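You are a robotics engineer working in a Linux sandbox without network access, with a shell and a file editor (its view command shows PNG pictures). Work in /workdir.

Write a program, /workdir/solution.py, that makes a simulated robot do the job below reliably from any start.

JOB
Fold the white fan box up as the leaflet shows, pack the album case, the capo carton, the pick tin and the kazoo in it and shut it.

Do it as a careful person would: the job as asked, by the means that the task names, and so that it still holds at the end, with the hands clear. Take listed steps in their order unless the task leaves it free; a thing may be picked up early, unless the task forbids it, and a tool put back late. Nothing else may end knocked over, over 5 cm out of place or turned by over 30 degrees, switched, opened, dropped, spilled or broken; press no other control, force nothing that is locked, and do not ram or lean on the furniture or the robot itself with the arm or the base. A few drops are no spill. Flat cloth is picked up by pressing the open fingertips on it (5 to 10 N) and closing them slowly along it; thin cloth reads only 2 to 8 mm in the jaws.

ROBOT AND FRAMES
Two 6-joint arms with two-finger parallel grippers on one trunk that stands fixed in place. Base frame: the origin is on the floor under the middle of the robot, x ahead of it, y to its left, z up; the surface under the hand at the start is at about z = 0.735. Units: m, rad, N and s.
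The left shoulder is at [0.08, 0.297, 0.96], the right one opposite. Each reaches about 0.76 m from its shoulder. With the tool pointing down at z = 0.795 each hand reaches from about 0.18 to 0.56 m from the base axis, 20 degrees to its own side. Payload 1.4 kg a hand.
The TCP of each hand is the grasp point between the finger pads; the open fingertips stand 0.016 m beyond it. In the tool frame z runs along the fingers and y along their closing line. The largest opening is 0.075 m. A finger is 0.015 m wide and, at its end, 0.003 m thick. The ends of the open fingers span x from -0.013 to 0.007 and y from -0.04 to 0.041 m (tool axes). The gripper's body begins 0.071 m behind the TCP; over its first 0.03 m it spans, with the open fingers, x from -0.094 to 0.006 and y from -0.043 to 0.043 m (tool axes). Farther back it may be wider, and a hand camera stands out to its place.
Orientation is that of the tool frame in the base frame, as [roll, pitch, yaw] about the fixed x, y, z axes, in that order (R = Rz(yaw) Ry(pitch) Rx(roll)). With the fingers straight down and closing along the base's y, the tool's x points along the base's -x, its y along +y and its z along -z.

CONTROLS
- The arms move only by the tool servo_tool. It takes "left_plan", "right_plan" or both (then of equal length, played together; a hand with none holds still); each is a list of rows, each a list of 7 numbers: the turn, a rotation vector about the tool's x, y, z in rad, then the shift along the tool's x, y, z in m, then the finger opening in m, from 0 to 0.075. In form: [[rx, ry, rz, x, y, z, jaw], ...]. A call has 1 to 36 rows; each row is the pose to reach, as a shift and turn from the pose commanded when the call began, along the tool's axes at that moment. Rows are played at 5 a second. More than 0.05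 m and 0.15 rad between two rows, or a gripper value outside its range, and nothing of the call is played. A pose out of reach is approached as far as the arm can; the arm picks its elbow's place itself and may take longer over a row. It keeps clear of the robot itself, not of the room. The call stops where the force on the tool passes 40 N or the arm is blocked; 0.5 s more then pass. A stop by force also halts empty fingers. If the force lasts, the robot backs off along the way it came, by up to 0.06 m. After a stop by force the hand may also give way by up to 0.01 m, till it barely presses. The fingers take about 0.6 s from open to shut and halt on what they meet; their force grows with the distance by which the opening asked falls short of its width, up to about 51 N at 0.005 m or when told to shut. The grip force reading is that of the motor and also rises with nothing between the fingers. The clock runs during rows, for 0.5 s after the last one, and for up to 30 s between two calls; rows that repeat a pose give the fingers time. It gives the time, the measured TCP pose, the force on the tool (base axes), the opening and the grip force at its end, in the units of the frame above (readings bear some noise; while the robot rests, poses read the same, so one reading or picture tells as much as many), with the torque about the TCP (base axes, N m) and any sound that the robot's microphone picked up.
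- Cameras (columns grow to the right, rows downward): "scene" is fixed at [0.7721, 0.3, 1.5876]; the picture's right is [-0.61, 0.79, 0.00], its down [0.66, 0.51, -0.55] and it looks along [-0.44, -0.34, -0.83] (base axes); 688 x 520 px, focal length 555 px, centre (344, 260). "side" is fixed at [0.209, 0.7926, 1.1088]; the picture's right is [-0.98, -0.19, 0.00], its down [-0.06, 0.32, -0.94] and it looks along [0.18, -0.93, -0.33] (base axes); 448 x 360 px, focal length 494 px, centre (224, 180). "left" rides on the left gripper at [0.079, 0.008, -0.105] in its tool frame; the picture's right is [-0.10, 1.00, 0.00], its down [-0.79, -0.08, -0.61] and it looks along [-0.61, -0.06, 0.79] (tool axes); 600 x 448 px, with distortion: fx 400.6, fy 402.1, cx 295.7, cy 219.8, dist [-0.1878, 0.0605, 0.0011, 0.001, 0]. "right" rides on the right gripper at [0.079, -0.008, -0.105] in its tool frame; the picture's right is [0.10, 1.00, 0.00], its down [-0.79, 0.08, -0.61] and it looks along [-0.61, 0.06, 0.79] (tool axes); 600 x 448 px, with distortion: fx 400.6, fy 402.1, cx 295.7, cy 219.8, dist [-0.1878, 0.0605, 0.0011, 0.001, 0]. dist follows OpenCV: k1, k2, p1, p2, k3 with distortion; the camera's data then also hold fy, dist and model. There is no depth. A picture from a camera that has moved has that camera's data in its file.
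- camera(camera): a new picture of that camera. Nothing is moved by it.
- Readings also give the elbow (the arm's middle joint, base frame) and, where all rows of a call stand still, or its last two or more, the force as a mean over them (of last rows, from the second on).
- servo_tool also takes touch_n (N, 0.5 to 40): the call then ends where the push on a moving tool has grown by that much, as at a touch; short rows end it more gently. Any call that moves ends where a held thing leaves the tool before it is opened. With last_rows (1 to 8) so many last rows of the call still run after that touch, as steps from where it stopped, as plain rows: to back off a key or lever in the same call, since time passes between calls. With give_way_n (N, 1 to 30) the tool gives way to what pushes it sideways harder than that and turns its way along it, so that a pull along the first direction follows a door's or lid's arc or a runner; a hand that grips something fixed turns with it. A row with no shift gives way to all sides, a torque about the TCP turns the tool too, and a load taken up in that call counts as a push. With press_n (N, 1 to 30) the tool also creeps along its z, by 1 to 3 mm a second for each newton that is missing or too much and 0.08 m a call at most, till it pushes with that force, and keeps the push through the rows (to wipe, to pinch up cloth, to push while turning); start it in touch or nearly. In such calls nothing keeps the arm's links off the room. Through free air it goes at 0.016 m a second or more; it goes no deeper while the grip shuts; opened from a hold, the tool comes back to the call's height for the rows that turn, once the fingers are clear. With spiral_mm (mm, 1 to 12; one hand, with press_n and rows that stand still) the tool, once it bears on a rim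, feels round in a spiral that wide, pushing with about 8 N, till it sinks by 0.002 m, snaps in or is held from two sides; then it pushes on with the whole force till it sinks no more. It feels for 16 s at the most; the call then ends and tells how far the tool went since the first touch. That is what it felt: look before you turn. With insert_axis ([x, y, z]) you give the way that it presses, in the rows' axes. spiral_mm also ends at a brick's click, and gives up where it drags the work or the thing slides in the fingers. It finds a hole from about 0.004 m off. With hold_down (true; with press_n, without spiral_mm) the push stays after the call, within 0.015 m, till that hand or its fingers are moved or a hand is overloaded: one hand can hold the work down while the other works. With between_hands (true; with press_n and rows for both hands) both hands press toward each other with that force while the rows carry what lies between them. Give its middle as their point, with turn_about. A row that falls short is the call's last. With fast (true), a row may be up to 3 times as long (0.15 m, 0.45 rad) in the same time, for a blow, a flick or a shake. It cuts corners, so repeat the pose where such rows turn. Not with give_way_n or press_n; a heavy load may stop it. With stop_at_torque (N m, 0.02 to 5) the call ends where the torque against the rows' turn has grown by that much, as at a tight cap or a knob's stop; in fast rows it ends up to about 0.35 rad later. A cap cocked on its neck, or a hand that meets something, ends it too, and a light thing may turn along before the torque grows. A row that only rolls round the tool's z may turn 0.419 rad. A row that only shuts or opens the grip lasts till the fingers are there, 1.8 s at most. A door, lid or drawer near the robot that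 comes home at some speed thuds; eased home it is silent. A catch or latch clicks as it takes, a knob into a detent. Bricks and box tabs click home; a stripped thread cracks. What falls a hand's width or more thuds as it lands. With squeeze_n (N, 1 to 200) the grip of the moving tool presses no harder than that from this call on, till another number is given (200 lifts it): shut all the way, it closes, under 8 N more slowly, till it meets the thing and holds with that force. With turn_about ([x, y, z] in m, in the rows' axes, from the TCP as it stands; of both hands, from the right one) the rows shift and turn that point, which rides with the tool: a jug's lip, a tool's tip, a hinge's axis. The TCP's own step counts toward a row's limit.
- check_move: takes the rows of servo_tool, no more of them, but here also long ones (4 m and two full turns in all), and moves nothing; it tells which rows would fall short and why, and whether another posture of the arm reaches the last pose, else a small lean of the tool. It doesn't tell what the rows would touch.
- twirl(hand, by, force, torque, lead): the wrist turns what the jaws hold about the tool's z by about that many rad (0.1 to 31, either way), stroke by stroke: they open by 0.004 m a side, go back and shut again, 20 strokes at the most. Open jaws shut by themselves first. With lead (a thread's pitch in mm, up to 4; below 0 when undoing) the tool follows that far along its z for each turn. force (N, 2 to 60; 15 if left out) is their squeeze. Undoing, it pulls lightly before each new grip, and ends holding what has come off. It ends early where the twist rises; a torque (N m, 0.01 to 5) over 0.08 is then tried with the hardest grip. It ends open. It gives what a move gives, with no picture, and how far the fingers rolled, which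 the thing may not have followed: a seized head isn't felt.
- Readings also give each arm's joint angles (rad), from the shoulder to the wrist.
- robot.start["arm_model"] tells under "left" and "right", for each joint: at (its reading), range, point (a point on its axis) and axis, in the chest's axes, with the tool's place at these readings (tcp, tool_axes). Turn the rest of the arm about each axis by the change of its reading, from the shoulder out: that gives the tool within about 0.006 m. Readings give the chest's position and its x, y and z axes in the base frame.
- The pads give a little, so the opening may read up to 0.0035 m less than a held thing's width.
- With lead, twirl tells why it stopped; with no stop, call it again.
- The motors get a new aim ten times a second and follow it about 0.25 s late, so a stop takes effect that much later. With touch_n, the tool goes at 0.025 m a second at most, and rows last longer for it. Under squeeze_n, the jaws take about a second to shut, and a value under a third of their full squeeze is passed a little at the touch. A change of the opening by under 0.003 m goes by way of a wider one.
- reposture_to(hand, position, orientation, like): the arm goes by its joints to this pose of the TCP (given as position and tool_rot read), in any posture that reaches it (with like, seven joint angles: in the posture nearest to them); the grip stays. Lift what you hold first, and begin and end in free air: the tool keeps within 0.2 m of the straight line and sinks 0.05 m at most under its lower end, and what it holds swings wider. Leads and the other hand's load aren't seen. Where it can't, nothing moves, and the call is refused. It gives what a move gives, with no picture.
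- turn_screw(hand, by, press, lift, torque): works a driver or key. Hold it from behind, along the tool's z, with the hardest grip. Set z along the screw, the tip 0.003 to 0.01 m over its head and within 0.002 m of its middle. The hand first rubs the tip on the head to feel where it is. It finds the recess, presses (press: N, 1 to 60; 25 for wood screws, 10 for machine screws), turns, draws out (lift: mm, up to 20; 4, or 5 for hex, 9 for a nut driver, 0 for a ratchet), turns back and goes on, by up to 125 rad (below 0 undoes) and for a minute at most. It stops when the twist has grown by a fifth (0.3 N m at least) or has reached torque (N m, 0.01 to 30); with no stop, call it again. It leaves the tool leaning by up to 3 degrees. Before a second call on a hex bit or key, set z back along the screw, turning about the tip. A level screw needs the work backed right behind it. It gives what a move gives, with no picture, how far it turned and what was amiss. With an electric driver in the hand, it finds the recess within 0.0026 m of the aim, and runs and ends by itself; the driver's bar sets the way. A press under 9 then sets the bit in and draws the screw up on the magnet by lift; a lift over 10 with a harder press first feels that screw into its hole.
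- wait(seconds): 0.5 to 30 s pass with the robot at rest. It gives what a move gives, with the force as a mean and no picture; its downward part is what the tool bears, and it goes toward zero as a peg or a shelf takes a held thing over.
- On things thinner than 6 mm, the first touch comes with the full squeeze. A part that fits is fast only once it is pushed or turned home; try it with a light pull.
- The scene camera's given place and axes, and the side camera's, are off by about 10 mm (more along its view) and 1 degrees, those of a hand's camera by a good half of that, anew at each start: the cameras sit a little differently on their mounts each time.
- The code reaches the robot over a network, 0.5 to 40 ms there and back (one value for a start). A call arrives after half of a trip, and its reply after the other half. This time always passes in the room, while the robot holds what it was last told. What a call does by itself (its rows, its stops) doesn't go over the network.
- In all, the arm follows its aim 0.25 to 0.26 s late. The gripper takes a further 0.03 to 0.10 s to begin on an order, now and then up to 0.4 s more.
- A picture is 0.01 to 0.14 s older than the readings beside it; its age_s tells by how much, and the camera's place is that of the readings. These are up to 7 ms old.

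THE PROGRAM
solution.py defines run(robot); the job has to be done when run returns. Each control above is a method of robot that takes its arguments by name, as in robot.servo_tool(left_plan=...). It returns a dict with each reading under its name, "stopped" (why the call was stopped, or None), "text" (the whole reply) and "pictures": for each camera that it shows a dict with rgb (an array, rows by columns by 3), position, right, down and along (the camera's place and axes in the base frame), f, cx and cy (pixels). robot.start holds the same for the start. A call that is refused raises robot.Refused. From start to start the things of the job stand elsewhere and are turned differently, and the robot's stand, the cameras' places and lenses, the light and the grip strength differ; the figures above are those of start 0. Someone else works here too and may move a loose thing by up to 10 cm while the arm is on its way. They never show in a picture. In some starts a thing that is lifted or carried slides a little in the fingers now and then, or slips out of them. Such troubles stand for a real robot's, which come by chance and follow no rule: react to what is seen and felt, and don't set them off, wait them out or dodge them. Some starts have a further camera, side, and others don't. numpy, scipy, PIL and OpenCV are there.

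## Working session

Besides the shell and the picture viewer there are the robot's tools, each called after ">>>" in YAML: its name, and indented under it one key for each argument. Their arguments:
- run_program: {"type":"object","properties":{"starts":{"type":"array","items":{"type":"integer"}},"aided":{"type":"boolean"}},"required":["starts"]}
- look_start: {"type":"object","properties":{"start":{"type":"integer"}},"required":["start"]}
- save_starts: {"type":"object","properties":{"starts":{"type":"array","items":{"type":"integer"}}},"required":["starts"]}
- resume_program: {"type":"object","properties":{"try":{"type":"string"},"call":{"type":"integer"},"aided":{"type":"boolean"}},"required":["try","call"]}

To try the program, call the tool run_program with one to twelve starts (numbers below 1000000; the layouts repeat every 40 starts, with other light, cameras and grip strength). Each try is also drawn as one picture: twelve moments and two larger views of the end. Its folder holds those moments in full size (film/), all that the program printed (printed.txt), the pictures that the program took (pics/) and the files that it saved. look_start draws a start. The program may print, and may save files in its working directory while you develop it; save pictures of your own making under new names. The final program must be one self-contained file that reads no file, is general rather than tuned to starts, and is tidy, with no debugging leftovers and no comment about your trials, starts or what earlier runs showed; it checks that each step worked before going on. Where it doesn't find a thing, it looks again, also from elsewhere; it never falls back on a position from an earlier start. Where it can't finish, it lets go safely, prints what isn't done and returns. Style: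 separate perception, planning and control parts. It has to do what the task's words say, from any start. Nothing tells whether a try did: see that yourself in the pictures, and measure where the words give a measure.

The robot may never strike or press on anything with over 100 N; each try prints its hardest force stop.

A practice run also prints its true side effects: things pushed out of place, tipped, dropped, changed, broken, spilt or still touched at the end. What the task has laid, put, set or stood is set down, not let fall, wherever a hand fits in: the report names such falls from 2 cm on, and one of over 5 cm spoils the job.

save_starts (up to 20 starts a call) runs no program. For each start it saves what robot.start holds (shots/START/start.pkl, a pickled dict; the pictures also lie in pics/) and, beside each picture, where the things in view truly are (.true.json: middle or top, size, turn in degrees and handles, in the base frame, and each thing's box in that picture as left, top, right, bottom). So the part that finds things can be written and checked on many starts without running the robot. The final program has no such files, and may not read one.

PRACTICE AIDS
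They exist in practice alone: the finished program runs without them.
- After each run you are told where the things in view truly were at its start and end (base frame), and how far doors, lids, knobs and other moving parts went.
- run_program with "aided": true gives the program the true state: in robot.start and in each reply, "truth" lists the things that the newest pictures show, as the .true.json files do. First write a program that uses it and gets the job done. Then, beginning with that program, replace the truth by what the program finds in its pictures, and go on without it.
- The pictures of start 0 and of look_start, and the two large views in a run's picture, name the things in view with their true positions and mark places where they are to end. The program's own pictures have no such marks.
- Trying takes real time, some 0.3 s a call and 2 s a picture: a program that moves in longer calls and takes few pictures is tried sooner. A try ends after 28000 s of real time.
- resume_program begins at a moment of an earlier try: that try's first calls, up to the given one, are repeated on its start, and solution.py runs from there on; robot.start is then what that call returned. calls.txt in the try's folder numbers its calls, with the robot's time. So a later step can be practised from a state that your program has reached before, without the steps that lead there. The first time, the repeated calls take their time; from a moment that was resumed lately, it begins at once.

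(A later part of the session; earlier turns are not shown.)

>>> run_program:
  starts: [1,3,5,6,7,13,19,2]
  aided: true

```text
start 1: the program ran to its end; ended at 1075 s after 430 calls; force stops 1, the hardest at 40 N; side effects: none; picture: runs/097_start1/film.png
truly, at the start (base frame, m): white fan box middle [0.456, -0.089, 0.736], turned -164.0 degrees; album case middle [0.408, 0.248, 0.754], turned -84.0 degrees; white fan box inside top [0.456, -0.09, 0.738], turned -164.0 degrees; capo carton middle [0.483, 0.257, 0.755], turned -81.0 degrees; pick tin middle [0.33, 0.238, 0.753], turned -87.0 degrees; kazoo middle [0.553, 0.265, 0.756], turned -87.0 degrees; white fan box right front ear middle [0.312, -0.018, 0.736], turned to -0.0 degrees (shut 90.0, open 0.0); white fan box right side middle [0.342, -0.122, 0.736], turned to 0.0 degrees (shut 90.0, open 0.0); white fan box front wall middle [0.426, 0.015, 0.736], turned to -0.0 degrees (shut 90.0, open 0.0); white fan box wall top middle [0.417, 0.044, 0.736], turned to -0.0 degrees (shut 90.0, open 0.0); white fan box inner wall middle [0.409, 0.072, 0.736], turned to -0.0 degrees (shut 90.0, open 0.0); white fan box right back ear middle [0.373, -0.225, 0.736], turned to 0.0 degrees (shut 90.0, open 0.0); goods board middle [0.441, 0.252, 0.739], turned -83.0 degrees; white fan box back wall middle [0.486, -0.193, 0.736], turned to -0.0 degrees (shut 90.0, open 0.0); white fan box left front ear middle [0.539, 0.048, 0.736], turned to -0.0 degrees (shut 90.0, open 0.0); white fan box left side middle [0.569, -0.055, 0.736], turned to 0.0 degrees (shut 90.0, open 0.0)
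truly, at the end (base frame, m): white fan box middle [0.475, 0.017, 0.736], turned 163.0 degrees; album case middle [0.471, -0.02, 0.748], turned -106.0 degrees; white fan box inside top [0.474, 0.015, 0.738], turned 163.0 degrees; capo carton middle [0.455, 0.06, 0.749], turned -16.0 degrees; pick tin middle [0.419, -0.001, 0.747], turned -108.0 degrees; kazoo middle [0.525, -0.001, 0.75], turned -108.0 degrees; goods board middle [0.442, 0.252, 0.739], turned -83.0 degrees; white fan box right front ear middle [0.438, 0.11, 0.763], turned to 89.6 degrees (shut 90.0, open 0.0); white fan box right back ear middle [0.393, -0.041, 0.763], turned to 89.5 degrees (shut 90.0, open 0.0); white fan box back wall middle [0.451, -0.063, 0.763], turned to 87.6 degrees (shut 90.0, open 0.0); white fan box wall top middle [0.497, 0.092, 0.79], turned to 82.2 degrees (shut 90.0, open 0.0); white fan box right side middle [0.387, 0.043, 0.763], turned to 89.7 degrees (shut 90.0, open 0.0); white fan box right lid wing middle [0.39, 0.038, 0.769], turned to 88.0 degrees (shut 90.0, open 0.0); white fan box front wall middle [0.498, 0.095, 0.763], turned to 89.5 degrees (shut 90.0, open 0.0)
truly, parts that move: white fan box right front ear turns from 90 (shut) to 0 (open) degrees: -0 at the start, -0.8 to 139.9 on the way, 89.6 at the end; white fan box right side turns from 90 (shut) to 0 (open) degrees: 0 at the start, 0 to 130.6 on the way, 89.7 at the end; white fan box front wall turns from 90 (shut) to 0 (open) degrees: -0 at the start, -0.1 to 90.5 on the way, 89.5 at the end; white fan box wall top turns from 90 (shut) to 0 (open) degrees: -0 at the start, -0.1 to 107.9 on the way, 82.2 at the end; white fan box inner wall turns from 90 (shut) to 0 (open) degrees: -0 at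 the start, -0 to 108.7 on the way, 96.9 at the end; white fan box right back ear turns from 90 (shut) to 0 (open) degrees: 0 at the start, -0.7 to 142 on the way, 89.5 at the end; white fan box back wall turns from 90 (shut) to 0 (open) degrees: -0 at the start, -0.7 to 90.5 on the way, 87.6 at the end; white fan box left front ear turns from 90 (shut) to 0 (open) degrees: -0 at the start, -2.8 to 134.8 on the way, 89.6 at the end

start 3: the program ran to its end; ended at 1125 s after 442 calls; force stops 0; side effects: none; picture: runs/097_start3/film.png
truly, at the start (base frame, m): white fan box middle [0.347, -0.075, 0.736], turned 145.0 degrees; album case middle [0.359, 0.218, 0.754], turned -88.0 degrees; white fan box inside top [0.346, -0.076, 0.738], turned 145.0 degrees; capo carton middle [0.434, 0.222, 0.755], turned -85.0 degrees; pick tin middle [0.281, 0.213, 0.753], turned -91.0 degrees; kazoo middle [0.504, 0.227, 0.756], turned -91.0 degrees; white fan box back wall middle [0.285, -0.163, 0.736], turned to -0.0 degrees (shut 90.0, open 0.0); white fan box right side middle [0.251, -0.007, 0.736], turned to 0.0 degrees (shut 90.0, open 0.0); white fan box front wall middle [0.41, 0.014, 0.736], turned to -0.0 degrees (shut 90.0, open 0.0); white fan box left side middle [0.444, -0.143, 0.736], turned to -0.0 degrees (shut 90.0, open 0.0); white fan box right back ear middle [0.189, -0.095, 0.736], turned to 0.0 degrees (shut 90.0, open 0.0); goods board middle [0.393, 0.22, 0.739], turned -87.0 degrees; white fan box wall top middle [0.427, 0.038, 0.736], turned to -0.0 degrees (shut 90.0, open 0.0); white fan box right front ear middle [0.313, 0.081, 0.736], turned to -0.0 degrees (shut 90.0, open 0.0); white fan box left back ear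 middle [0.382, -0.23, 0.736], turned to 0.0 degrees (shut 90.0, open 0.0); white fan box left front ear middle [0.506, -0.055, 0.736], turned to -0.0 degrees (shut 90.0, open 0.0)
truly, at the end (base frame, m): white fan box middle [0.414, -0.091, 0.736], turned -171.0 degrees; album case middle [0.43, -0.126, 0.748], turned -82.0 degrees; white fan box inside top [0.415, -0.093, 0.738], turned -171.0 degrees; capo carton middle [0.378, -0.063, 0.749], turned 9.0 degrees; pick tin middle [0.376, -0.136, 0.747], turned -80.0 degrees; kazoo middle [0.468, -0.08, 0.75], turned -81.0 degrees; white fan box right back ear middle [0.365, -0.179, 0.763], turned to 89.5 degrees (shut 90.0, open 0.0); goods board middle [0.392, 0.222, 0.739], turned -87.0 degrees; white fan box back wall middle [0.427, -0.173, 0.763], turned to 87.6 degrees (shut 90.0, open 0.0); white fan box right lid wing middle [0.328, -0.109, 0.769], turned to 88.0 degrees (shut 90.0, open 0.0); white fan box right side middle [0.324, -0.106, 0.763], turned to 89.5 degrees (shut 90.0, open 0.0); white fan box lid middle [0.416, -0.098, 0.79], turned to 92.4 degrees (shut 90.0, open 0.0); white fan box left back ear middle [0.488, -0.159, 0.763], turned to 89.5 degrees (shut 90.0, open 0.0); white fan box right front ear middle [0.34, -0.024, 0.763], turned to 89.6 degrees (shut 90.0, open 0.0); white fan box left lid wing middle [0.501, -0.081, 0.769], turned to 88.4 degrees (shut 90.0, open 0.0); white fan box wall top middle [0.402, -0.014, 0.79], turned to 81.1 degrees (shut 90.0, open 0.0)
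truly, parts that move: white fan box back wall turns from 90 (shut) to 0 (open) degrees: -0 at the start, -0.5 to 90.5 on the way, 87.6 at the end; white fan box right side turns from 90 (shut) to 0 (open) degrees: 0 at the start, 0 to 128.1 on the way, 89.5 at the end; white fan box front wall turns from 90 (shut) to 0 (open) degrees: -0 at the start, -0.3 to 90.5 on the way, 89.5 at the end; white fan box left side turns from 90 (shut) to 0 (open) degrees: -0 at the start, -0 to 129.6 on the way, 89.5 at the end; white fan box right back ear turns from 90 (shut) to 0 (open) degrees: 0 at the start, -0.4 to 141.7 on the way, 89.5 at the end; white fan box wall top turns from 90 (shut) to 0 (open) degrees: -0 at the start, -0.2 to 108.3 on the way, 81.1 at the end; white fan box right front ear turns from 90 (shut) to 0 (open) degrees: -0 at the start, -0 to 140.9 on the way, 89.6 at the end; white fan box left back ear turns from 90 (shut) to 0 (open) degrees: 0 at the start, 0 to 140.4 on the way, 89.5 at the end

start 5: the program ran to its end; ended at 1038 s after 414 calls; force stops 1, the hardest at 40 N; side effects: none; picture: runs/097_start5/film.png
truly, at the start (base frame, m): white fan box middle [0.381, -0.148, 0.736], turned -152.0 degrees; album case middle [0.356, 0.17, 0.754], turned -91.0 degrees; white fan box inside top [0.381, -0.149, 0.738], turned -152.0 degrees; capo carton middle [0.432, 0.17, 0.755], turned -88.0 degrees; pick tin middle [0.278, 0.17, 0.753], turned -95.0 degrees; kazoo middle [0.502, 0.17, 0.756], turned -94.0 degrees; white fan box front wall middle [0.329, -0.053, 0.736], turned to -0.0 degrees (shut 90.0, open 0.0); white fan box wall top middle [0.315, -0.026, 0.736], turned to -0.0 degrees (shut 90.0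, open 0.0); white fan box inner wall middle [0.301, -0.001, 0.736], turned to -0.0 degrees (shut 90.0, open 0.0); white fan box right front ear middle [0.226, -0.11, 0.736], turned to -0.0 degrees (shut 90.0, open 0.0); white fan box right side middle [0.277, -0.204, 0.736], turned to 0.0 degrees (shut 90.0, open 0.0); white fan box left front ear middle [0.433, 0.003, 0.736], turned to -0.0 degrees (shut 90.0, open 0.0); white fan box left side middle [0.484, -0.092, 0.736], turned to 0.0 degrees (shut 90.0, open 0.0); white fan box back wall middle [0.432, -0.243, 0.736], turned to -0.0 degrees (shut 90.0, open 0.0); white fan box right back ear middle [0.328, -0.299, 0.736], turned to 0.0 degrees (shut 90.0, open 0.0); white fan box left back ear middle [0.535, -0.186, 0.736], turned to 0.0 degrees (shut 90.0, open 0.0)
truly, at the end (base frame, m): white fan box middle [0.406, -0.098, 0.736], turned -170.0 degrees; album case middle [0.42, -0.135, 0.748], turned -76.0 degrees; white fan box inside top [0.406, -0.1, 0.738], turned -170.0 degrees; capo carton middle [0.369, -0.073, 0.749], turned 10.0 degrees; pick tin middle [0.365, -0.139, 0.747], turned -80.0 degrees; kazoo middle [0.456, -0.082, 0.75], turned -83.0 degrees; white fan box right back ear middle [0.358, -0.186, 0.763], turned to 89.5 degrees (shut 90.0, open 0.0); white fan box back wall middle [0.42, -0.18, 0.763], turned to 87.6 degrees (shut 90.0, open 0.0); goods board middle [0.39, 0.17, 0.739], turned -90.0 degrees; white fan box right lid wing middle [0.321, -0.117, 0.769], turned to 88.8 degrees (shut 90.0, open 0.0); white fan box right side middle [0.316, -0.114, 0.763], turned to 89.5 degrees (shut 90.0, open 0.0); white fan box lid middle [0.407, -0.105, 0.789], turned to 92.4 degrees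 (shut 90.0, open 0.0); white fan box left back ear middle [0.481, -0.165, 0.763], turned to 89.5 degrees (shut 90.0, open 0.0); white fan box right front ear middle [0.331, -0.031, 0.763], turned to 89.6 degrees (shut 90.0, open 0.0); white fan box left lid wing middle [0.493, -0.087, 0.769], turned to 89.3 degrees (shut 90.0, open 0.0); white fan box wall top middle [0.393, -0.021, 0.79], turned to 81.7 degrees (shut 90.0, open 0.0)
truly, parts that move: white fan box front wall turns from 90 (shut) to 0 (open) degrees: -0 at the start, -0.3 to 90.5 on the way, 89.5 at the end; white fan box wall top turns from 90 (shut) to 0 (open) degrees: -0 at the start, -0.1 to 105.9 on the way, 81.7 at the end; white fan box inner wall turns from 90 (shut) to 0 (open) degrees: -0 at the start, -0.1 to 98.5 on the way, 97.5 at the end; white fan box right front ear turns from 90 (shut) to 0 (open) degrees: -0 at the start, -1.3 to 140.9 on the way, 89.6 at the end; white fan box right side turns from 90 (shut) to 0 (open) degrees: 0 at the start, 0 to 129.8 on the way, 89.5 at the end; white fan box left front ear turns from 90 (shut) to 0 (open) degrees: -0 at the start, -0 to 133.1 on the way, 89.6 at the end; white fan box left side turns from 90 (shut) to 0 (open) degrees: 0 at the start, 0 to 131.4 on the way, 89.5 at the end; white fan box back wall turns from 90 (shut) to 0 (open) degrees: -0 at the start, -1.1 to 90.5 on the way, 87.6 at the end

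start 6: the program ran to its end; ended at 1214 s after 483 calls; force stops 1, the hardest at 40 N; side effects: none; picture: runs/097_start6/film.png
truly, at the start (base frame, m): white fan box middle [0.452, -0.175, 0.736], turned -179.0 degrees; album case middle [0.406, 0.12, 0.754], turned -91.0 degrees; white fan box inside top [0.452, -0.177, 0.738], turned -179.0 degrees; capo carton middle [0.482, 0.12, 0.755], turned -88.0 degrees; pick tin middle [0.328, 0.12, 0.753], turned -95.0 degrees; kazoo middle [0.552, 0.12, 0.756], turned -94.0 degrees; white fan box right side middle [0.334, -0.178, 0.736], turned to 0.0 degrees (shut 90.0, open 0.0); white fan box right front ear middle [0.332, -0.071, 0.736], turned to -0.0 degrees (shut 90.0, open 0.0); white fan box right back ear middle [0.337, -0.286, 0.736], turned to 0.0 degrees (shut 90.0, open 0.0); white fan box front wall middle [0.45, -0.067, 0.736], turned to -0.0 degrees (shut 90.0, open 0.0); white fan box back wall middle [0.455, -0.284, 0.736], turned to -0.0 degrees (shut 90.0, open 0.0); white fan box wall top middle [0.449, -0.037, 0.736], turned to -0.0 degrees (shut 90.0, open 0.0); white fan box inner wall middle [0.448, -0.008, 0.736], turned to -0.0 degrees (shut 90.0, open 0.0); white fan box left side middle [0.57, -0.173, 0.736], turned to 0.0 degrees (shut 90.0, open 0.0); white fan box right lid wing middle [0.35, -0.392, 0.736], turned to 0.0 degrees (shut 90.0, open 0.0); white fan box left front ear middle [0.568, -0.065, 0.736], turned to -0.0 degrees (shut 90.0, open 0.0)
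truly, at the end (base frame, m): white fan box middle [0.413, -0.086, 0.736], turned -167.0 degrees; album case middle [0.431, -0.12, 0.748], turned -78.0 degrees; white fan box inside top [0.413, -0.088, 0.738], turned -167.0 degrees; capo carton middle [0.381, -0.059, 0.749], turned -167.0 degrees; pick tin middle [0.375, -0.128, 0.747], turned -77.0 degrees; kazoo middle [0.47, -0.078, 0.75], turned -81.0 degrees; white fan box right back ear middle [0.371, -0.177, 0.763], turned to 89.6 degrees (shut 90.0, open 0.0); white fan box back wall middle [0.432, -0.166, 0.763], turned to 90.0 degrees (shut 90.0, open 0.0); white fan box right lid wing middle [0.328, -0.109, 0.766], turned to 88.1 degrees (shut 90.0, open 0.0); white fan box right side middle [0.324, -0.108, 0.763], turned to 89.5 degrees (shut 90.0, open 0.0); white fan box lid middle [0.414, -0.091, 0.786], turned to 92.5 degrees (shut 90.0, open 0.0); white fan box left back ear middle [0.492, -0.148, 0.763], turned to 89.6 degrees (shut 90.0, open 0.0); goods board middle [0.44, 0.12, 0.739], turned -90.0 degrees; white fan box right front ear middle [0.334, -0.025, 0.763], turned to 89.6 degrees (shut 90.0, open 0.0); white fan box wall top middle [0.395, -0.01, 0.79], turned to 81.7 degrees (shut 90.0, open 0.0)
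truly, parts that move: white fan box right side turns from 90 (shut) to 0 (open) degrees: 0 at the start, 0 to 140.2 on the way, 89.5 at the end; white fan box right front ear turns from 90 (shut) to 0 (open) degrees: -0 at the start, -8.4 to 143.5 on the way, 89.6 at the end; white fan box right back ear turns from 90 (shut) to 0 (open) degrees: 0 at the start, -8.6 to 138.6 on the way, 89.6 at the end; white fan box front wall turns from 90 (shut) to 0 (open) degrees: -0 at the start, -1.2 to 90.5 on the way, 89.5 at the end; white fan box back wall turns from 90 (shut) to 0 (open) degrees: -0 at the start, -0.7 to 90.5 on the way, 90 at the end; white fan box wall top turns from 90 (shut) to 0 (open) degrees: -0 at the start, -0.1 to 137.4 on the way, 81.7 at the end; white fan box inner wall turns from 90 (shut) to 0 (open) degrees: -0 at the start, -0.2 to 106.7 on the way, 97.4 at the end; white fan box left side turns from 90 (shut) to 0 (open) degrees: 0 at the start, 0 to 131.1 on the way, 90 at the end

start 7: the program ran to its end; ended at 1151 s after 487 calls; force stops 3, the hardest at 40 N; side effects: none; picture: runs/097_start7/film.png
truly, at the start (base frame, m): white fan box middle [0.314, -0.117, 0.736], turned 173.0 degrees; album case middle [0.305, 0.184, 0.754], turned -87.0 degrees; white fan box inside top [0.313, -0.119, 0.738], turned 173.0 degrees; capo carton middle [0.381, 0.19, 0.755], turned -84.0 degrees; pick tin middle [0.227, 0.177, 0.753], turned -90.0 degrees; kazoo middle [0.451, 0.196, 0.756], turned -89.0 degrees; white fan box front wall middle [0.327, -0.01, 0.736], turned to -0.0 degrees (shut 90.0, open 0.0); white fan box right front ear middle [0.21, 0.004, 0.736], turned to -0.0 degrees (shut 90.0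, open 0.0); white fan box right side middle [0.196, -0.102, 0.736], turned to 0.0 degrees (shut 90.0, open 0.0); white fan box wall top middle [0.331, 0.02, 0.736], turned to -0.0 degrees (shut 90.0, open 0.0); white fan box inner wall middle [0.335, 0.049, 0.736], turned to -0.0 degrees (shut 90.0, open 0.0); white fan box back wall middle [0.3, -0.225, 0.736], turned to -0.0 degrees (shut 90.0, open 0.0); white fan box left front ear middle [0.444, -0.026, 0.736], turned to -0.0 degrees (shut 90.0, open 0.0); white fan box left side middle [0.431, -0.132, 0.736], turned to 0.0 degrees (shut 90.0, open 0.0); white fan box right back ear middle [0.183, -0.209, 0.736], turned to 0.0 degrees (shut 90.0, open 0.0); goods board middle [0.339, 0.187, 0.739], turned -85.0 degrees
truly, at the end (base frame, m): white fan box middle [0.417, -0.051, 0.736], turned 166.0 degrees; album case middle [0.417, -0.088, 0.748], turned -105.0 degrees; white fan box inside top [0.417, -0.053, 0.738], turned 166.0 degrees; capo carton middle [0.399, -0.012, 0.749], turned -14.0 degrees; pick tin middle [0.227, 0.177, 0.753], turned -90.0 degrees; kazoo middle [0.451, 0.196, 0.756], turned -89.0 degrees; white fan box lid flap middle [0.359, -0.285, 0.882], turned to 66.5 degrees (shut 90.0, open 0.0); white fan box right lid wing middle [0.29, -0.201, 0.833], turned to 88.1 degrees (shut 90.0, open 0.0); white fan box lid middle [0.373, -0.231, 0.814], turned to -0.7 degrees (shut 90.0, open 0.0); goods board middle [0.339, 0.187, 0.739], turned -85.0 degrees; white fan box left lid wing middle [0.464, -0.244, 0.832], turned to 77.8 degrees (shut 90.0, open 0.0); white fan box wall top middle [0.436, 0.025, 0.79], turned to 78.9 degrees (shut 90.0, open 0.0); white fan box back wall middle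 [0.392, -0.151, 0.753], turned to 37.4 degrees (shut 90.0, open 0.0); white fan box right back ear middle [0.337, -0.115, 0.764], turned to 84.4 degrees (shut 90.0, open 0.0); white fan box front wall middle [0.437, 0.028, 0.763], turned to 89.6 degrees (shut 90.0, open 0.0); white fan box inner wall middle [0.435, 0.022, 0.765], turned to 100.1 degrees (shut 90.0, open 0.0)
truly, parts that move: white fan box front wall turns from 90 (shut) to 0 (open) degrees: -0 at the start, -0.2 to 90.5 on the way, 89.6 at the end; white fan box right front ear turns from 90 (shut) to 0 (open) degrees: -0 at the start, -0 to 142.1 on the way, 89.6 at the end; white fan box right side turns from 90 (shut) to 0 (open) degrees: 0 at the start, 0 to 130.9 on the way, 88.7 at the end; white fan box wall top turns from 90 (shut) to 0 (open) degrees: -0 at the start, -0.1 to 107.6 on the way, 78.9 at the end; white fan box inner wall turns from 90 (shut) to 0 (open) degrees: -0 at the start, -0 to 108.7 on the way, 100.1 at the end; white fan box back wall turns from 90 (shut) to 0 (open) degrees: -0 at the start, -0.3 to 88.6 on the way, 37.4 at the end; white fan box left front ear turns from 90 (shut) to 0 (open) degrees: -0 at the start, -0 to 135.4 on the way, 89.6 at the end; white fan box left side turns from 90 (shut) to 0 (open) degrees: 0 at the start, 0 to 130.8 on the way, 90.4 at the end

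start 13: the program ran to its end; ended at 1161 s after 462 calls; force stops 2, the hardest at 40 N; side effects: none; picture: runs/097_start13/film.png
truly, at the start (base frame, m): white fan box middle [0.327, -0.197, 0.736], turned 156.0 degrees; album case middle [0.356, 0.125, 0.754], turned -93.0 degrees; white fan box inside top [0.327, -0.199, 0.738], turned 156.0 degrees; capo carton middle [0.432, 0.123, 0.755], turned -90.0 degrees; pick tin middle [0.278, 0.127, 0.753], turned -96.0 degrees; kazoo middle [0.502, 0.121, 0.756], turned -96.0 degrees; goods board middle [0.39, 0.124, 0.739], turned -92.0 degrees; white fan box right front ear middle [0.263, -0.051, 0.736], turned to -0.0 degrees (shut 90.0, open 0.0); white fan box inner wall middle [0.395, -0.044, 0.736], turned to -0.0 degrees (shut 90.0, open 0.0); white fan box front wall middle [0.371, -0.098, 0.736], turned to -0.0 degrees (shut 90.0, open 0.0); white fan box right side middle [0.219, -0.15, 0.736], turned to -0.0 degrees (shut 90.0, open 0.0); white fan box wall top middle [0.383, -0.071, 0.736], turned to -0.0 degrees (shut 90.0, open 0.0); white fan box back wall middle [0.284, -0.296, 0.736], turned to -0.0 degrees (shut 90.0, open 0.0); white fan box left side middle [0.435, -0.245, 0.736], turned to -0.0 degrees (shut 90.0, open 0.0); white fan box left front ear middle [0.479, -0.147, 0.736], turned to -0.0 degrees (shut 90.0, open 0.0); white fan box right back ear middle [0.176, -0.248, 0.736], turned to 0.0 degrees (shut 90.0, open 0.0)
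truly, at the end (base frame, m): white fan box middle [0.376, -0.119, 0.736], turned -170.0 degrees; album case middle [0.391, -0.155, 0.748], turned -76.0 degrees; white fan box inside top [0.376, -0.12, 0.738], turned -170.0 degrees; capo carton middle [0.335, -0.094, 0.749], turned 11.0 degrees; pick tin middle [0.337, -0.155, 0.747], turned -80.0 degrees; kazoo middle [0.43, -0.11, 0.75], turned -79.0 degrees; white fan box right back ear middle [0.328, -0.206, 0.763], turned to 89.8 degrees (shut 90.0, open 0.0); white fan box back wall middle [0.39, -0.199, 0.763], turned to 90.3 degrees (shut 90.0, open 0.0); white fan box right lid wing middle [0.29, -0.136, 0.766], turned to 88.0 degrees (shut 90.0, open 0.0); white fan box right side middle [0.285, -0.134, 0.763], turned to 89.5 degrees (shut 90.0, open 0.0); white fan box lid middle [0.377, -0.123, 0.786], turned to 92.2 degrees (shut 90.0, open 0.0); white fan box left back ear middle [0.451, -0.185, 0.763], turned to 89.8 degrees (shut 90.0, open 0.0); goods board middle [0.39, 0.124, 0.739], turned -92.0 degrees; white fan box left lid wing middle [0.462, -0.106, 0.766], turned to 89.6 degrees (shut 90.0, open 0.0); white fan box right front ear middle [0.301, -0.052, 0.763], turned to 89.6 degrees (shut 90.0, open 0.0); white fan box wall top middle [0.362, -0.041, 0.79], turned to 81.3 degrees (shut 90.0, open 0.0)
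truly, parts that move: white fan box right front ear turns from 90 (shut) to 0 (open) degrees: -0 at the start, -0 to 137.1 on the way, 89.6 at the end; white fan box inner wall turns from 90 (shut) to 0 (open) degrees: -0 at the start, -0 to 108.5 on the way, 97.8 at the end; white fan box front wall turns from 90 (shut) to 0 (open) degrees: -0 at the start, -0.7 to 90.5 on the way, 89.5 at the end; white fan box right side turns from 90 (shut) to 0 (open) degrees: -0 at the start, -0 to 127.9 on the way, 89.5 at the end; white fan box wall top turns from 90 (shut) to 0 (open) degrees: -0 at the start, -0.2 to 106.8 on the way, 81.3 at the end; white fan box back wall turns from 90 (shut) to 0 (open) degrees: -0 at the start, -0.4 to 90.5 on the way, 90.3 at the end; white fan box left side turns from 90 (shut) to 0 (open) degrees: -0 at the start, -0 to 131.9 on the way, 89.5 at the end; white fan box left front ear turns from 90 (shut) to 0 (open) degrees: -0 at the start, -0.1 to 140 on the way, 89.6 at the end

start 19: the program ran to its end; ended at 1020 s after 408 calls; force stops 0; side effects: none; picture: runs/097_start19/film.png
truly, at the start (base frame, m): white fan box middle [0.471, -0.325, 0.736], turned 173.0 degrees; album case middle [0.509, 0.096, 0.754], turned -98.0 degrees; white fan box inside top [0.471, -0.327, 0.738], turned 173.0 degrees; capo carton middle [0.585, 0.087, 0.755], turned -95.0 degrees; pick tin middle [0.432, 0.106, 0.753], turned -102.0 degrees; kazoo middle [0.654, 0.078, 0.756], turned -101.0 degrees; white fan box right front ear middle [0.366, -0.205, 0.736], turned to -0.0 degrees (shut 90.0, open 0.0); white fan box right side middle [0.354, -0.311, 0.736], turned to -0.0 degrees (shut 90.0, open 0.0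); white fan box wall top middle [0.487, -0.188, 0.736], turned to -0.0 degrees (shut 90.0, open 0.0); white fan box front wall middle [0.483, -0.217, 0.736], turned to -0.0 degrees (shut 90.0, open 0.0); white fan box inner wall middle [0.49, -0.158, 0.736], turned to 0.0 degrees (shut 90.0, open 0.0); white fan box right back ear middle [0.342, -0.418, 0.736], turned to 0.0 degrees (shut 90.0, open 0.0); goods board middle [0.543, 0.092, 0.739], turned -97.0 degrees; white fan box back wall middle [0.459, -0.432, 0.736], turned to -0.0 degrees (shut 90.0, open 0.0); white fan box left front ear middle [0.601, -0.231, 0.736], turned to -0.0 degrees (shut 90.0, open 0.0); white fan box left side middle [0.588, -0.338, 0.736], turned to -0.0 degrees (shut 90.0, open 0.0)
truly, at the end (base frame, m): white fan box middle [0.395, -0.13, 0.736], turned -172.0 degrees; album case middle [0.432, -0.165, 0.76], turned -80.0 degrees; white fan box inside top [0.395, -0.132, 0.738], turned -172.0 degrees; capo carton middle [0.362, -0.102, 0.749], turned 8.0 degrees; pick tin middle [0.357, -0.173, 0.747], turned -82.0 degrees; kazoo middle [0.456, -0.121, 0.75], turned -86.0 degrees; white fan box right lid wing middle [0.334, -0.325, 0.824], turned to 87.6 degrees (shut 90.0, open 0.0); white fan box right back ear middle [0.344, -0.22, 0.764], turned to 83.5 degrees (shut 90.0, open 0.0); white fan box right side middle [0.303, -0.143, 0.763], turned to 88.7 degrees (shut 90.0, open 0.0); white fan box wall top middle [0.384, -0.052, 0.79], turned to 82.2 degrees (shut 90.0, open 0.0); white fan box lid middle [0.422, -0.32, 0.805], turned to -1.2 degrees (shut 90.0, open 0.0); white fan box lid flap middle [0.431, -0.382, 0.866], turned to 66.4 degrees (shut 90.0, open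 0.0); white fan box right front ear middle [0.321, -0.061, 0.764], turned to 89.8 degrees (shut 90.0, open 0.0); white fan box back wall middle [0.409, -0.233, 0.751], turned to 32.4 degrees (shut 90.0, open 0.0); white fan box inner wall middle [0.384, -0.056, 0.764], turned to 97.0 degrees (shut 90.0, open 0.0); white fan box front wall middle [0.383, -0.049, 0.763], turned to 89.5 degrees (shut 90.0, open 0.0)
truly, parts that move: white fan box right front ear turns from 90 (shut) to 0 (open) degrees: -0 at the start, -0 to 139.8 on the way, 89.8 at the end; white fan box right side turns from 90 (shut) to 0 (open) degrees: -0 at the start, -2.8 to 130.3 on the way, 88.7 at the end; white fan box wall top turns from 90 (shut) to 0 (open) degrees: -0 at the start, -0.1 to 108.2 on the way, 82.2 at the end; white fan box front wall turns from 90 (shut) to 0 (open) degrees: -0 at the start, -1.1 to 90.5 on the way, 89.5 at the end; white fan box inner wall turns from 90 (shut) to 0 (open) degrees: 0 at the start, 0 to 97.5 on the way, 97 at the end; white fan box right back ear turns from 90 (shut) to 0 (open) degrees: 0 at the start, -0.2 to 139.8 on the way, 83.5 at the end; white fan box back wall turns from 90 (shut) to 0 (open) degrees: -0 at the start, -0.4 to 87 on the way, 32.4 at the end; white fan box left front ear turns from 90 (shut) to 0 (open) degrees: -0 at the start, -0 to 140 on the way, 89.6 at the end

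start 2: the program ran to its end; ended at 1099 s after 451 calls; force stops 2, the hardest at 40 N; side effects: none; picture: runs/097_start2/film.png
truly, at the start (base frame, m): white fan box middle [0.492, -0.147, 0.736], turned -147.0 degrees; album case middle [0.506, 0.22, 0.754], turned -91.0 degrees; white fan box inside top [0.493, -0.148, 0.738], turned -147.0 degrees; capo carton middle [0.582, 0.22, 0.755], turned -88.0 degrees; pick tin middle [0.428, 0.22, 0.753], turned -95.0 degrees; kazoo middle [0.652, 0.22, 0.756], turned -94.0 degrees; white fan box right front ear middle [0.334, -0.122, 0.736], turned to -0.0 degrees (shut 90.0, open 0.0); white fan box inner wall middle [0.4, -0.007, 0.736], turned to -0.0 degrees (shut 90.0, open 0.0); white fan box wall top middle [0.416, -0.031, 0.736], turned to -0.0 degrees (shut 90.0, open 0.0); white fan box front wall middle [0.433, -0.056, 0.736], turned to -0.0 degrees (shut 90.0, open 0.0); white fan box right side middle [0.393, -0.212, 0.736], turned to 0.0 degrees (shut 90.0, open 0.0); goods board middle [0.54, 0.22, 0.739], turned -90.0 degrees; white fan box left front ear middle [0.532, 0.008, 0.736], turned to -0.0 degrees (shut 90.0, open 0.0); white fan box right back ear middle [0.453, -0.301, 0.736], turned to 0.0 degrees (shut 90.0, open 0.0); white fan box left side middle [0.591, -0.082, 0.736], turned to 0.0 degrees (shut 90.0, open 0.0); white fan box back wall middle [0.552, -0.237, 0.736], turned to -0.0 degrees (shut 90.0, open 0.0)
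truly, at the end (base frame, m): white fan box middle [0.38, -0.093, 0.736], turned -161.0 degrees; album case middle [0.484, 0.24, 0.754], turned -93.0 degrees; white fan box inside top [0.38, -0.094, 0.738], turned -161.0 degrees; capo carton middle [0.582, 0.22, 0.755], turned -88.0 degrees; pick tin middle [0.428, 0.218, 0.753], turned -94.0 degrees; kazoo middle [0.652, 0.22, 0.756], turned -94.0 degrees; goods board middle [0.54, 0.22, 0.739], turned -90.0 degrees; white fan box right lid wing middle [0.356, -0.289, 0.831], turned to 87.1 degrees (shut 90.0, open 0.0); white fan box lid flap middle [0.461, -0.322, 0.88], turned to 66.1 degrees (shut 90.0, open 0.0); white fan box lid middle [0.442, -0.269, 0.813], turned to -0.3 degrees (shut 90.0, open 0.0); white fan box left front ear middle [0.413, 0.002, 0.764], turned to 89.6 degrees (shut 90.0, open 0.0); white fan box right back ear middle [0.348, -0.189, 0.763], turned to 86.6 degrees (shut 90.0, open 0.0); white fan box wall top middle [0.354, -0.019, 0.79], turned to 79.0 degrees (shut 90.0, open 0.0); white fan box front wall middle [0.353, -0.016, 0.763], turned to 89.6 degrees (shut 90.0, open 0.0); white fan box inner wall middle [0.355, -0.022, 0.765], turned to 100.1 degrees (shut 90.0, open 0.0); white fan box left lid wing middle [0.521, -0.231, 0.832], turned to 88.8 degrees (shut 90.0, open 0.0)
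truly, parts that move: white fan box right front ear turns from 90 (shut) to 0 (open) degrees: -0 at the start, -0.8 to 145.3 on the way, 89.6 at the end; white fan box inner wall turns from 90 (shut) to 0 (open) degrees: -0 at the start, -0.1 to 108.7 on the way, 100.1 at the end; white fan box wall top turns from 90 (shut) to 0 (open) degrees: -0 at the start, -0.1 to 103.7 on the way, 79 at the end; white fan box front wall turns from 90 (shut) to 0 (open) degrees: -0 at the start, -0.1 to 90.5 on the way, 89.6 at the end; white fan box right side turns from 90 (shut) to 0 (open) degrees: 0 at the start, 0 to 129.9 on the way, 89.9 at the end; white fan box left front ear turns from 90 (shut) to 0 (open) degrees: -0 at the start, -0 to 133.5 on the way, 89.6 at the end; white fan box right back ear turns from 90 (shut) to 0 (open) degrees: 0 at the start, -0.2 to 150.3 on the way, 86.6 at the end; white fan box left side turns from 90 (shut) to 0 (open) degrees: 0 at the start, 0 to 130.2 on the way, 88.7 at the end
```

```bash
cd /workdir; tail -n +9 /tmp/dry.txt | sed 's/l(f-1 /(/g; s/|nbe |fbe |ffe |nfe/|ears/' | cut -c1-330 | grep -E "NONE|FAIL|\?|\{'|-[lr]\(" ; wc -l /tmp/dry.txt; for R in $(ls runs | tail -8); do echo "== $R"; tail -4 runs/$R/trace.txt | cut -c1-200; done
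```

```text
8 e190 by95 [ 394. -214.  -35.] |fw |nw |nbe >420,-295,-0 |fbe >370,-220,-10 |ffe |nfe |fw |wt >420,-170,-20 |iw >370,-195,-0 |bw |nw |fw |f |t >370,-95,-0 |a:(l29 t0) (l29 t0) |c:(l15 t0) (l15 t0) |p:(l15 t0) (l15 t0) |k:(l29 t0) (l29 t0) |l {'pinch:plater': 5, 'raise_front_wall:plater': -9, 'lift_further:plater': 1} calls 241 
11 e140 by270 [350. -82.  19.] |fw |nw |nbe >420,-145,10 |fbe |ffe |nfe |fw |wt >470,-20,-20 |iw |bw |nw |fw |f |t |a:(l15 t0) (l15 t12) |c:(l15 t0) (l15 t0) |p:l(f1 l22 t-18) (l22 t0) |k:(l15 t0) (l15 t18) |l {'lift_further:plater': 4} calls 219 pics 100 t78
12 e240 by87 [ 397. -303.  -26.] |fw |nw |nbe >420,-295,-0 |fbe |ffe |nfe |fw |wt >420,-195,-20 |iw >370,-195,-0 |bw |nw |fw |f |t >370,-95,-0 |a:(l29 t0) (l29 t0) |c:(l15 t0) (l15 t0) |p:(l15 t0) (l15 t0) |k:(l29 t6) (l29 t0) |l {'lift_further:plater': 1} calls 233 pics 107 t49
13 e190 by124 [ 327. -197.  -24.] |fw |nw >395,-195,0 |nbe |fbe |ffe >370,-220,-10 |nfe |fw |wt >395,-170,-10 |iw |bw |nw >370,-120,20 |fw |f |t |a:(l29 t0) (l29 t0) |c:(l8 t0) (l8 t0) |p:(l22 t0) (l22 t0) |k:(l29 t0) (l29 t0) |l >420,-95,10 {'go_to:arms': -5, 'pinch:plater': 5, 'raise_front_wall:plater': -9} calls 237 pics 109 
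14 e240 by65 [ 475. -268.  -25.] |fw |nw >398,-246,-25 |nbe >420,-245,-0 |fbe |ffe >370,-245,-10 |nfe |fw |wt >420,-170,-30 |iw >370,-220,-0 Roller-(l26) WallHolder-r(f-1 l33) 8 |bw |nw |fw |f |t >345,-120,-0 |a:(l29 t0) (l29 t0) |c:(l0 t6) (l0 t0) |p:(l15 t0) (l15 t0) |k:(l29 t6) (l29 t0) |l {'pinch:plater': 5, 'raise_front_wal
15 e140 by141 [ 286. -248.    2.] |fw |nw >395,-220,0 |ears |fw |wt >470,-95,-20 |iw |bw |nw |fw |f |t >370,-45,0 |a:(l15 t0) (l15 t0) |c:(l15 t0) (l15 t0) |p:(l29 t-18) (l29 t0) |k:(l15 t0) (l15 t0) |l {'go_to:arms': 5} calls 227 pics 104 t60
16 e190 by106 [ 382. -210.    1.] |fw |nw |ears >420,-195,-10 |fw >395,-270,-10 |wt >395,-170,-10 |iw >370,-195,-0 |bw |nw |fw |f |t >370,-95,10 |a:(l22 t0) (l22 t0) |c:(l8 t0) (l8 t0) |p:(l15 t0) (l15 t0) |k:(l22 t0) (l22 t0) |l {'lift_further:plater': 1} calls 238 pics 109 t39
19 e340 by92 [ 471. -325.   -7.] |fw >422,-270,-7 |nw >444,-320,-7 >444,-320,-7 >444,-320,-7 >444,-320,-7 >445,-220,-7 >445,-220,-7 Bender-r(f1 l-10) 1 |nbe |fbe |ffe >395,-270,0 |nfe |fw |wt >395,-120,10 |iw |bw |nw |fw |f |t |a:(l29 t0) (l29 t6) |c:(l15 t18) (l15 t0) |p:(l29 t0) (l29 t0) |k:(l29 t30) (l29 t6) |l {} calls 234 p
22 e190 by199 [ 362. -142.   -3.] |fw |nw |nbe >420,-145,10 |fbe |ffe |nfe |fw |wt >420,-95,10 |iw |bw |nw |fw |f |t |a:(l29 t0) (l29 t6) |c:(l15 t0) (l15 t0) |p:(l22 t0) (l22 t0) |k:(l29 t0) (l29 t6) |l {'lift_further:plater': 0, 'bend:plater': 6} calls 224 pics 102 t65
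27 e240 by70 [ 404. -273.    0.] |fw |nw |ears |fw |wt >420,-170,-20 |iw >370,-220,-0 Roller-(l26) WallHolder-r(f-1 l33) 8 |bw |nw |fw |f |t >345,-120,-0 |a:(l29 t0) (l29 t0) |c:(l0 t6) (l0 t0) |p:(l15 t0) (l15 t0) |k:(l29 t6) (l29 t0) |l {'lift_further:plater': 6} calls 229 pics 105 t30
28 e290 by87 [ 494. -272.  -23.] |fw |nw >398,-221,-23 |nbe >420,-295,-0 |fbe |ffe |nfe |fw |wt >445,-170,-30 |iw >395,-220,-0 |bw |nw |fw |f |t >370,-95,0 |a:(l29 t0) (l29 t0) |c:(l15 t6) (l15 t0) |p:(l15 t0) (l15 t0) |k:(l29 t18) (l29 t0) |l {'seat_tabs:arms': 8, 'roll_inner_wall:arms': 10} calls 238 pics 108 t48
29 e240 by242 [ 489. -236.   22.] |fw >398,-245,22 |nw |ears >420,-145,-0 |fw |wt |iw |bw |nw |fw |f |t |a:(l29 t0) (l29 t18) |c:(l29 t0) (l29 t0) |p:(l29 t0) (l29 t6) |k:(l29 t6) (l29 t18) |l {'lift_further:plater': 3} calls 222 pics 102 t85
31 e190 by170 [ 349. -185.  -23.] |fw |nw |nbe >420,-245,0 |fbe |ffe >370,-195,-10 |nfe |fw |wt |iw |bw |nw >370,-120,20 |fw |f |t |a:(l29 t0) (l29 t0) |c:(l8 t0) (l8 t0) |p:(l22 t0) (l22 t0) |k:(l29 t0) (l29 t0) |l >420,-95,10 {'go_to:arms': -2, 'pinch:plater': 5, 'raise_front_wall:plater': -9, 'crease_wall_top:plater': -3, 'ro
33 e240 by220 [ 477. -200.  -32.] |nw |fw |nbe |fbe >395,-195,-20 |ffe |nfe |fw |wt |iw |bw |nw >520,-20,-40 |fw |f |t >370,-20,-10 |a:(l15 t0) (l15 t0) |c:(l15 t0) (l15 t0) |p:(l15 t0) (l15 t0) |k:(l15 t6) (l15 t0) |l {'raise_front_wall:plater': 1, 'crease_wall_top:plater': 4, 'roll_inner_wall:arms': 7} calls 225 pics 103 t57
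35 e340 by195 [ 555. -207.  -29.] |fw >471,-120,-29 |nw |nbe |fbe |ffe >420,-145,10 |nfe |fw |wt >420,-95,10 |iw |bw |nw |fw |f |t |a:(l29 t0) (l29 t6) |c:(l22 t6) (l22 t0) |p:(l22 t0) (l22 t0) |k:(l29 t24) (l29 t6) |l {'seat_tabs:arms': 10, 'roll_inner_wall:arms': 12} calls 229 pics 104 t47
38 e190 by76 [ 382. -326.    6.] |fw |nw |nbe |fbe |ffe >370,-320,-10 |nfe |fw |wt >420,-170,-30 |iw Roller-(l26) WallHolder-r(f-1 l25) 6 |bw |nw >370,-170,10 |fw |f |t |a:(l29 t0) (l29 t18) |c:(l8 t0) (l8 t-12) |p:(l29 t0) (l29 t0) |k:(l29 t0) (l29 t12) |l {'pinch:plater': 4, 'raise_front_wall:plater': -3, 'roll_inner_wall:arms
40 /tmp/dry.txt
== 097_start1
   Tucker-l(f-1 l18) LidPusher-r(f-1 l20)
 [426] sc+r box [473   5 -18] e[ -2.4 -11.7  -0.7] BW=90/88 L=91/92 F=87/87 nbe=85/90
DONE
end @ 430
== 097_start13
   Tucker-l(f-1 l10) LidPusher-r(f-1 l20)
 [458] sc+r box [ 371 -121    9] e[-5.  -2.  -1.2] BW=90/90 L=93/92 F=87/88 fbe=85/90 nbe=83/90 nw=90/88
DONE
end @ 462
== 097_start19
   
  interrupted: no hand can get at the album case
impatient
end @ 408
== 097_start2
   l(f-1 l29 t0) l(f-1 l29 t0)
  interrupted: a finger stands on the album case
impatient
end @ 451
== 097_start3
   Tucker-l(f-1 l18) LidPusher-r(f-1 l20)
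 [438] sc+r box [ 409 -100    6] e[-5.  -8.7 -2.7] BW=89/88 L=93/92 F=87/87 fbe=85/90 nbe=84/90
DONE
end @ 442
== 097_start5
   Tucker-l(f-1 l18) LidPusher-r(f-1 l20)
 [410] sc+r box [404 -92  10] e[-1.6  5.7  0. ] BW=88/88 L=93/92 F=87/87 fbe=84/90 nbe=83/90
DONE
end @ 414
== 097_start6
   Tucker-l(f-1 l10) LidPusher-r(f-1 l30)
 [479] sc+r box [408 -90  13] e[-4.5 -4.1  0.1] BW=90/90 L=94/92 F=87/88 nbe=83/90
DONE
end @ 483
== 097_start7
  interrupted: no hand can get at the pick tin
 [487] sc+l+r box [397 -55 -14] e[-19.8  -3.9   0. ] fw=77/78
impatient
end @ 487
```

```bash
cd /workdir && for s in 7 19 2; do echo "== $s"; sed -n '/^album case/,$p' runs/097_start$s/trace.txt | cut -c1-170; done; for s in 1 3 5 6 13 7 19 2; do echo "== $s"; grep -E "interrupted|stopped|LOST|reach|unseen" runs/097_start$s/trace.txt | cut -c1-190 | head -12; done
```

```text
== 7
album case @451 t1080
 [453] l albu 0.72 e[-18  -3  -1]
 [453] l capo 0.71 e[-18  -6   4]
 [453] l pick 0.73 e[-19  -1  -3]
 [453] l kazo 0.48 e[-18 -33   7]
   l(f-1 l22 t0) l(f-1 l22 t0)
 [455] l albu 0.67 e[-16  -1   2]
 [457] l albu 0.65 e[-16  -5   2]
 [465] l albu 0.77 e[-14  -5   1] inbox[  9 -35  13  -1] tilt0
capo carton @465 t1112
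   l(f-1 l15 t0) l(f-1 l15 t0)
 [467] l capo 0.77 e[-16  -5   0]
 [469] l capo 0.75 e[-18  -7  -1]
 [473] l box [399 -58 -14] e[-17.6  -6.    0.2] 
 [477] l capo 0.90 e[-8 -9 -1] inbox[-27  33  14 -90] tilt0
pick tin @477 t1137
   
  interrupted: no hand can get at the pick tin
 [483] l pick 0.71 e[-20  -1   0]
   
  interrupted: no hand can get at the pick tin
 [487] sc+l+r box [397 -55 -14] e[-19.8  -3.9   0. ] fw=77/78
impatient
end @ 487
== 19
album case @335 t869
 [337] l kazo 0.52 e[-12  -8  -1]
   l(f1 l29 t0) l(f-1 l29 t12)
 [349] l albu 0.92 e[-12  -7  -2] inbox[ 10 -42  13  -1] tilt0
capo carton @349 t902
   l(f1 l15 t-18) l(f-1 l15 t0)
   l(f1 l22 t-12) l(f-1 l22 t0)
 [363] l capo 0.92 e[ 7 -1 -1] inbox[-30  33  14 -90] tilt0
pick tin @363 t929
   l(f-1 l29 t0) l(f-1 l29 t0)
 [375] l pick 0.76 e[-9 -2 -1] inbox[-43 -37  12   0] tilt0
kazoo @375 t958
   l(f1 l29 t-30) l(f-1 l29 t6)
 [379] l kazo 0.73 e[-13 -10   1]
 [387] l kazo 0.60 e[ -6 -18   0] inbox[62  0 15 -4] tilt0
contents @387 t984
 [389] l albu 0.43 e[-156  217   72] inbox[ 32 -40  25   2] tilt90
 [389] l capo 0.83 e[-8 -5 -5] inbox[-29  32  14 -90] tilt0
 [389] l pick unseen inbox[-44 -37  12   0] tilt0
 [389] l kazo 0.62 e[-3 -5  7] inbox[62  0 15 -4] tilt0
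 [390] l pick unseen inbox[-44 -37  12   0] tilt0
 [393] r pick 0.77 e[-9  3  0] inbox[-44 -37  12   0] tilt0
   
  interrupted: no hand can get at the album case
 [400] l albu 0.44 e[-157  214   82] inbox[ 32 -40  25   2] tilt90
 [400] l capo 0.86 e[-8 -6 -4] inbox[-29  32  14 -90] tilt0
 [400] l pick unseen inbox[-44 -37  12   0] tilt0
 [400] l kazo 0.61 e[-3 -4  8] inbox[62  0 15 -4] tilt0
 [401] l pick unseen inbox[-44 -37  12   0] tilt0
 [404] r pick 0.76 e[-11   0   0] inbox[-44 -37  12   0] tilt0
   
  interrupted: no hand can get at the album case
impatient
end @ 408
== 2
album case @426 t1064
   l(f-1 l29 t0) l(f-1 l29 t0)
   l(f-1 l29 t0) l(f-1 l29 t0)
  interrupted: a finger stands on the album case
   l(f-1 l29 t0) l(f-1 l29 t0)
  interrupted: a finger stands on the album case
impatient
end @ 451
== 1
  [45] ['lift_further:66'] stopped in row 6 (right hand): the force on the tool passed its limit at 40 N (the readings are from after the stop); the commanded pose is now the me
  interrupted: stopped in row 6 (right hand): the force on the tool passed 
  [183] ['crease_wall_top:162'] stopped in row 26 (left hand): the held thing left the tool; the commanded pose is now the measured one
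  [204] ['seat_tabs:205'] stopped in row 7 (left hand): the held thing left the tool; the commanded pose is now the measured one
  [206] ['seat_tabs:208'] stopped in row 4 (left hand): the held thing left the tool; the commanded pose is now the measured one
  [209] ['seat_tabs:208'] stopped in row 2 (left hand): the held thing left the tool; the commanded pose is now the measured one
== 3
  [164] ['crease_wall_top:162'] stopped in row 27 (left hand): the held thing left the tool; the commanded pose is now the measured one
  [184] ['roll_inner_wall:194'] stopped in row 12 (left hand): the held thing left the tool; the commanded pose is now the measured one
  [188] ['seat_tabs:208'] stopped in row 3 (left hand): the held thing left the tool; the commanded pose is now the measured one
  [192] ['seat_tabs:208'] stopped in row 4 (left hand): the held thing left the tool; the commanded pose is now the measured one
== 5
  [61] ['land_beside_edge:44'] stopped in row 4 (right hand): the force on the tool passed its limit at 40 N (the readings are from after the stop); the commanded pose is now the me
  interrupted: stopped in row 4 (right hand): the force on the tool passed 
  [185] ['roll_inner_wall:192'] stopped in row 21 (left hand): the held thing left the tool; the commanded pose is now the measured one
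  [186] ['roll_inner_wall:192'] stopped in row 2 (left hand): the held thing left the tool; the commanded pose is now the measured one
  [190] ['seat_tabs:205'] stopped in row 9 (left hand): the held thing left the tool; the commanded pose is now the measured one
 [319] r LOST box [ 402 -101   10] e[-2.2  5.   0.3] 
 [387] l albu unseen inbox[  7 -40  13   5] tilt0
 [387] l pick unseen inbox[-47 -33  12   1] tilt0
== 6
  [41] ['lift_further:69'] stopped in row 12 (right hand): the force on the tool passed its limit at 40 N (the readings are from after the stop); the commanded pose is now the m
  interrupted: stopped in row 12 (right hand): the force on the tool passed
 [86] r LOST box [ 382 -193    1] e[10.7 -5.2  0.4] FS=76/63 NS=77/83
  [200] ['roll_inner_wall:192'] stopped in row 19 (left hand): the held thing left the tool; the commanded pose is now the measured one
  [203] ['roll_inner_wall:194'] stopped in row 12 (left hand): the held thing left the tool; the commanded pose is now the measured one
  [209] ['seat_tabs:208'] stopped in row 5 (left hand): the held thing left the tool; the commanded pose is now the measured one
 [376] r LOST box [ 363 -106   19] e[-5.9 -4.  -0.4] 
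 [396] l albu unseen
 [400] l albu unseen
== 13
  [160] ['crease_wall_top:162'] stopped in row 28 (left hand): the held thing left the tool; the commanded pose is now the measured one
  [180] ['roll_inner_wall:192'] stopped in row 2 (left hand): the force on the tool passed its limit at 40 N (the readings are from after the stop); the commanded pose is now the mea
  interrupted: stopped in row 2 (left hand): the force on the tool passed i
  [197] ['roll_inner_wall:194'] stopped in row 12 (left hand): the held thing left the tool; the commanded pose is now the measured one
  [201] ['seat_tabs:208'] stopped in row 3 (left hand): the held thing left the tool; the commanded pose is now the measured one
  [205] ['seat_tabs:208'] stopped in row 3 (left hand): the held thing left the tool; the commanded pose is now the measured one
  [295] ['lift_flat:60'] stopped in row 28 (right hand): the arm was blocked (hand on something outside); the commanded pose is now the measured one
  interrupted: stopped in row 28 (right hand): the arm was blocked (hand on
  [302] ['lift_further:66'] stopped in row 6 (right hand): the force on the tool passed its limit at 40 N (the readings are from after the stop); the commanded pose is now the me
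  interrupted: stopped in row 6 (right hand): the force on the tool passed 
 [435] l albu unseen inbox[  9 -40  13   4] tilt0
 [435] l pick unseen inbox[-45 -29  12   0] tilt0
== 7
 [16] l LOST box [ 294 -118   -7] e[-20.1  -1.3  -0.1] 
  [41] ['lift_further:69'] stopped in row 12 (right hand): the force on the tool passed its limit at 40 N (the readings are from after the stop); the commanded pose is now the m
  interrupted: stopped in row 12 (right hand): the force on the tool passed
  [176] ['crease_wall_top:162'] stopped in row 27 (left hand): the held thing left the tool; the commanded pose is now the measured one
  [196] ['roll_inner_wall:194'] stopped in row 12 (left hand): the held thing left the tool; the commanded pose is now the measured one
  [198] ['roll_inner_wall:196'] stopped in row 2 (left hand): the held thing left the tool; the commanded pose is now the measured one
  [204] ['seat_tabs:208'] stopped in row 7 (left hand): the held thing left the tool; the commanded pose is now the measured one
  [217] ['tilt_tray:248'] stopped in row 24 (left hand): the arm was blocked (hand on something outside); the commanded pose is now the measured one
  interrupted: stopped in row 24 (left hand): the arm was blocked (hand on 
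 [234] sc+r LOST box [ 408 -137    8] e[ -0.2  21.4 -11.9] T=36/32 fbe=79/88
  interrupted: the left hand is off its way
  [303] ['lift:35'] stopped in row 2 (right hand): the force on the tool passed its limit at 40 N (the readings are from after the stop); the commanded pose is now the me
== 19
  [56] ['bend:78'] stopped in row 8 (right hand): the held thing left the tool; the commanded pose is now the measured one
  [161] ['crease_wall_top:162'] stopped in row 26 (left hand): the held thing left the tool; the commanded pose is now the measured one
  [180] ['roll_inner_wall:192'] stopped in row 19 (left hand): the held thing left the tool; the commanded pose is now the measured one
  [186] ['seat_tabs:208'] stopped in row 3 (left hand): the held thing left the tool; the commanded pose is now the measured one
 [389] l pick unseen inbox[-44 -37  12   0] tilt0
 [390] l pick unseen inbox[-44 -37  12   0] tilt0
  interrupted: no hand can get at the album case
 [400] l pick unseen inbox[-44 -37  12   0] tilt0
 [401] l pick unseen inbox[-44 -37  12   0] tilt0
  interrupted: no hand can get at the album case
== 2
  [191] ['crease_wall_top:162'] stopped in row 25 (left hand): the held thing left the tool; the commanded pose is now the measured one
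  [210] ['roll_inner_wall:192'] stopped in row 17 (left hand): the force on the tool passed its limit at 40 N (the readings are from after the stop); the commanded pose is now the me
  interrupted: stopped in row 17 (left hand): the force on the tool passed 
  [226] ['roll_inner_wall:192'] stopped in row 20 (left hand): the held thing left the tool; the commanded pose is now the measured one
  [228] ['roll_inner_wall:194'] stopped in row 12 (left hand): the held thing left the tool; the commanded pose is now the measured one
  [232] ['seat_tabs:208'] stopped in row 3 (left hand): the held thing left the tool; the commanded pose is now the measured one
  [234] ['seat_tabs:208'] stopped in row 2 (left hand): the held thing left the tool; the commanded pose is now the measured one
  [237] ['seat_tabs:208'] stopped in row 4 (left hand): the held thing left the tool; the commanded pose is now the measured one
  [312] ['lift_flat:60'] stopped in row 32 (right hand): the arm was blocked (hand on something outside); the commanded pose is now the measured one
  interrupted: stopped in row 32 (right hand): the arm was blocked (hand on
  [319] ['lift_further:66'] stopped in row 6 (right hand): the force on the tool passed its limit at 40 N (the readings are from after the stop); the commanded pose is now the me
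  interrupted: stopped in row 6 (right hand): the force on the tool passed 
```

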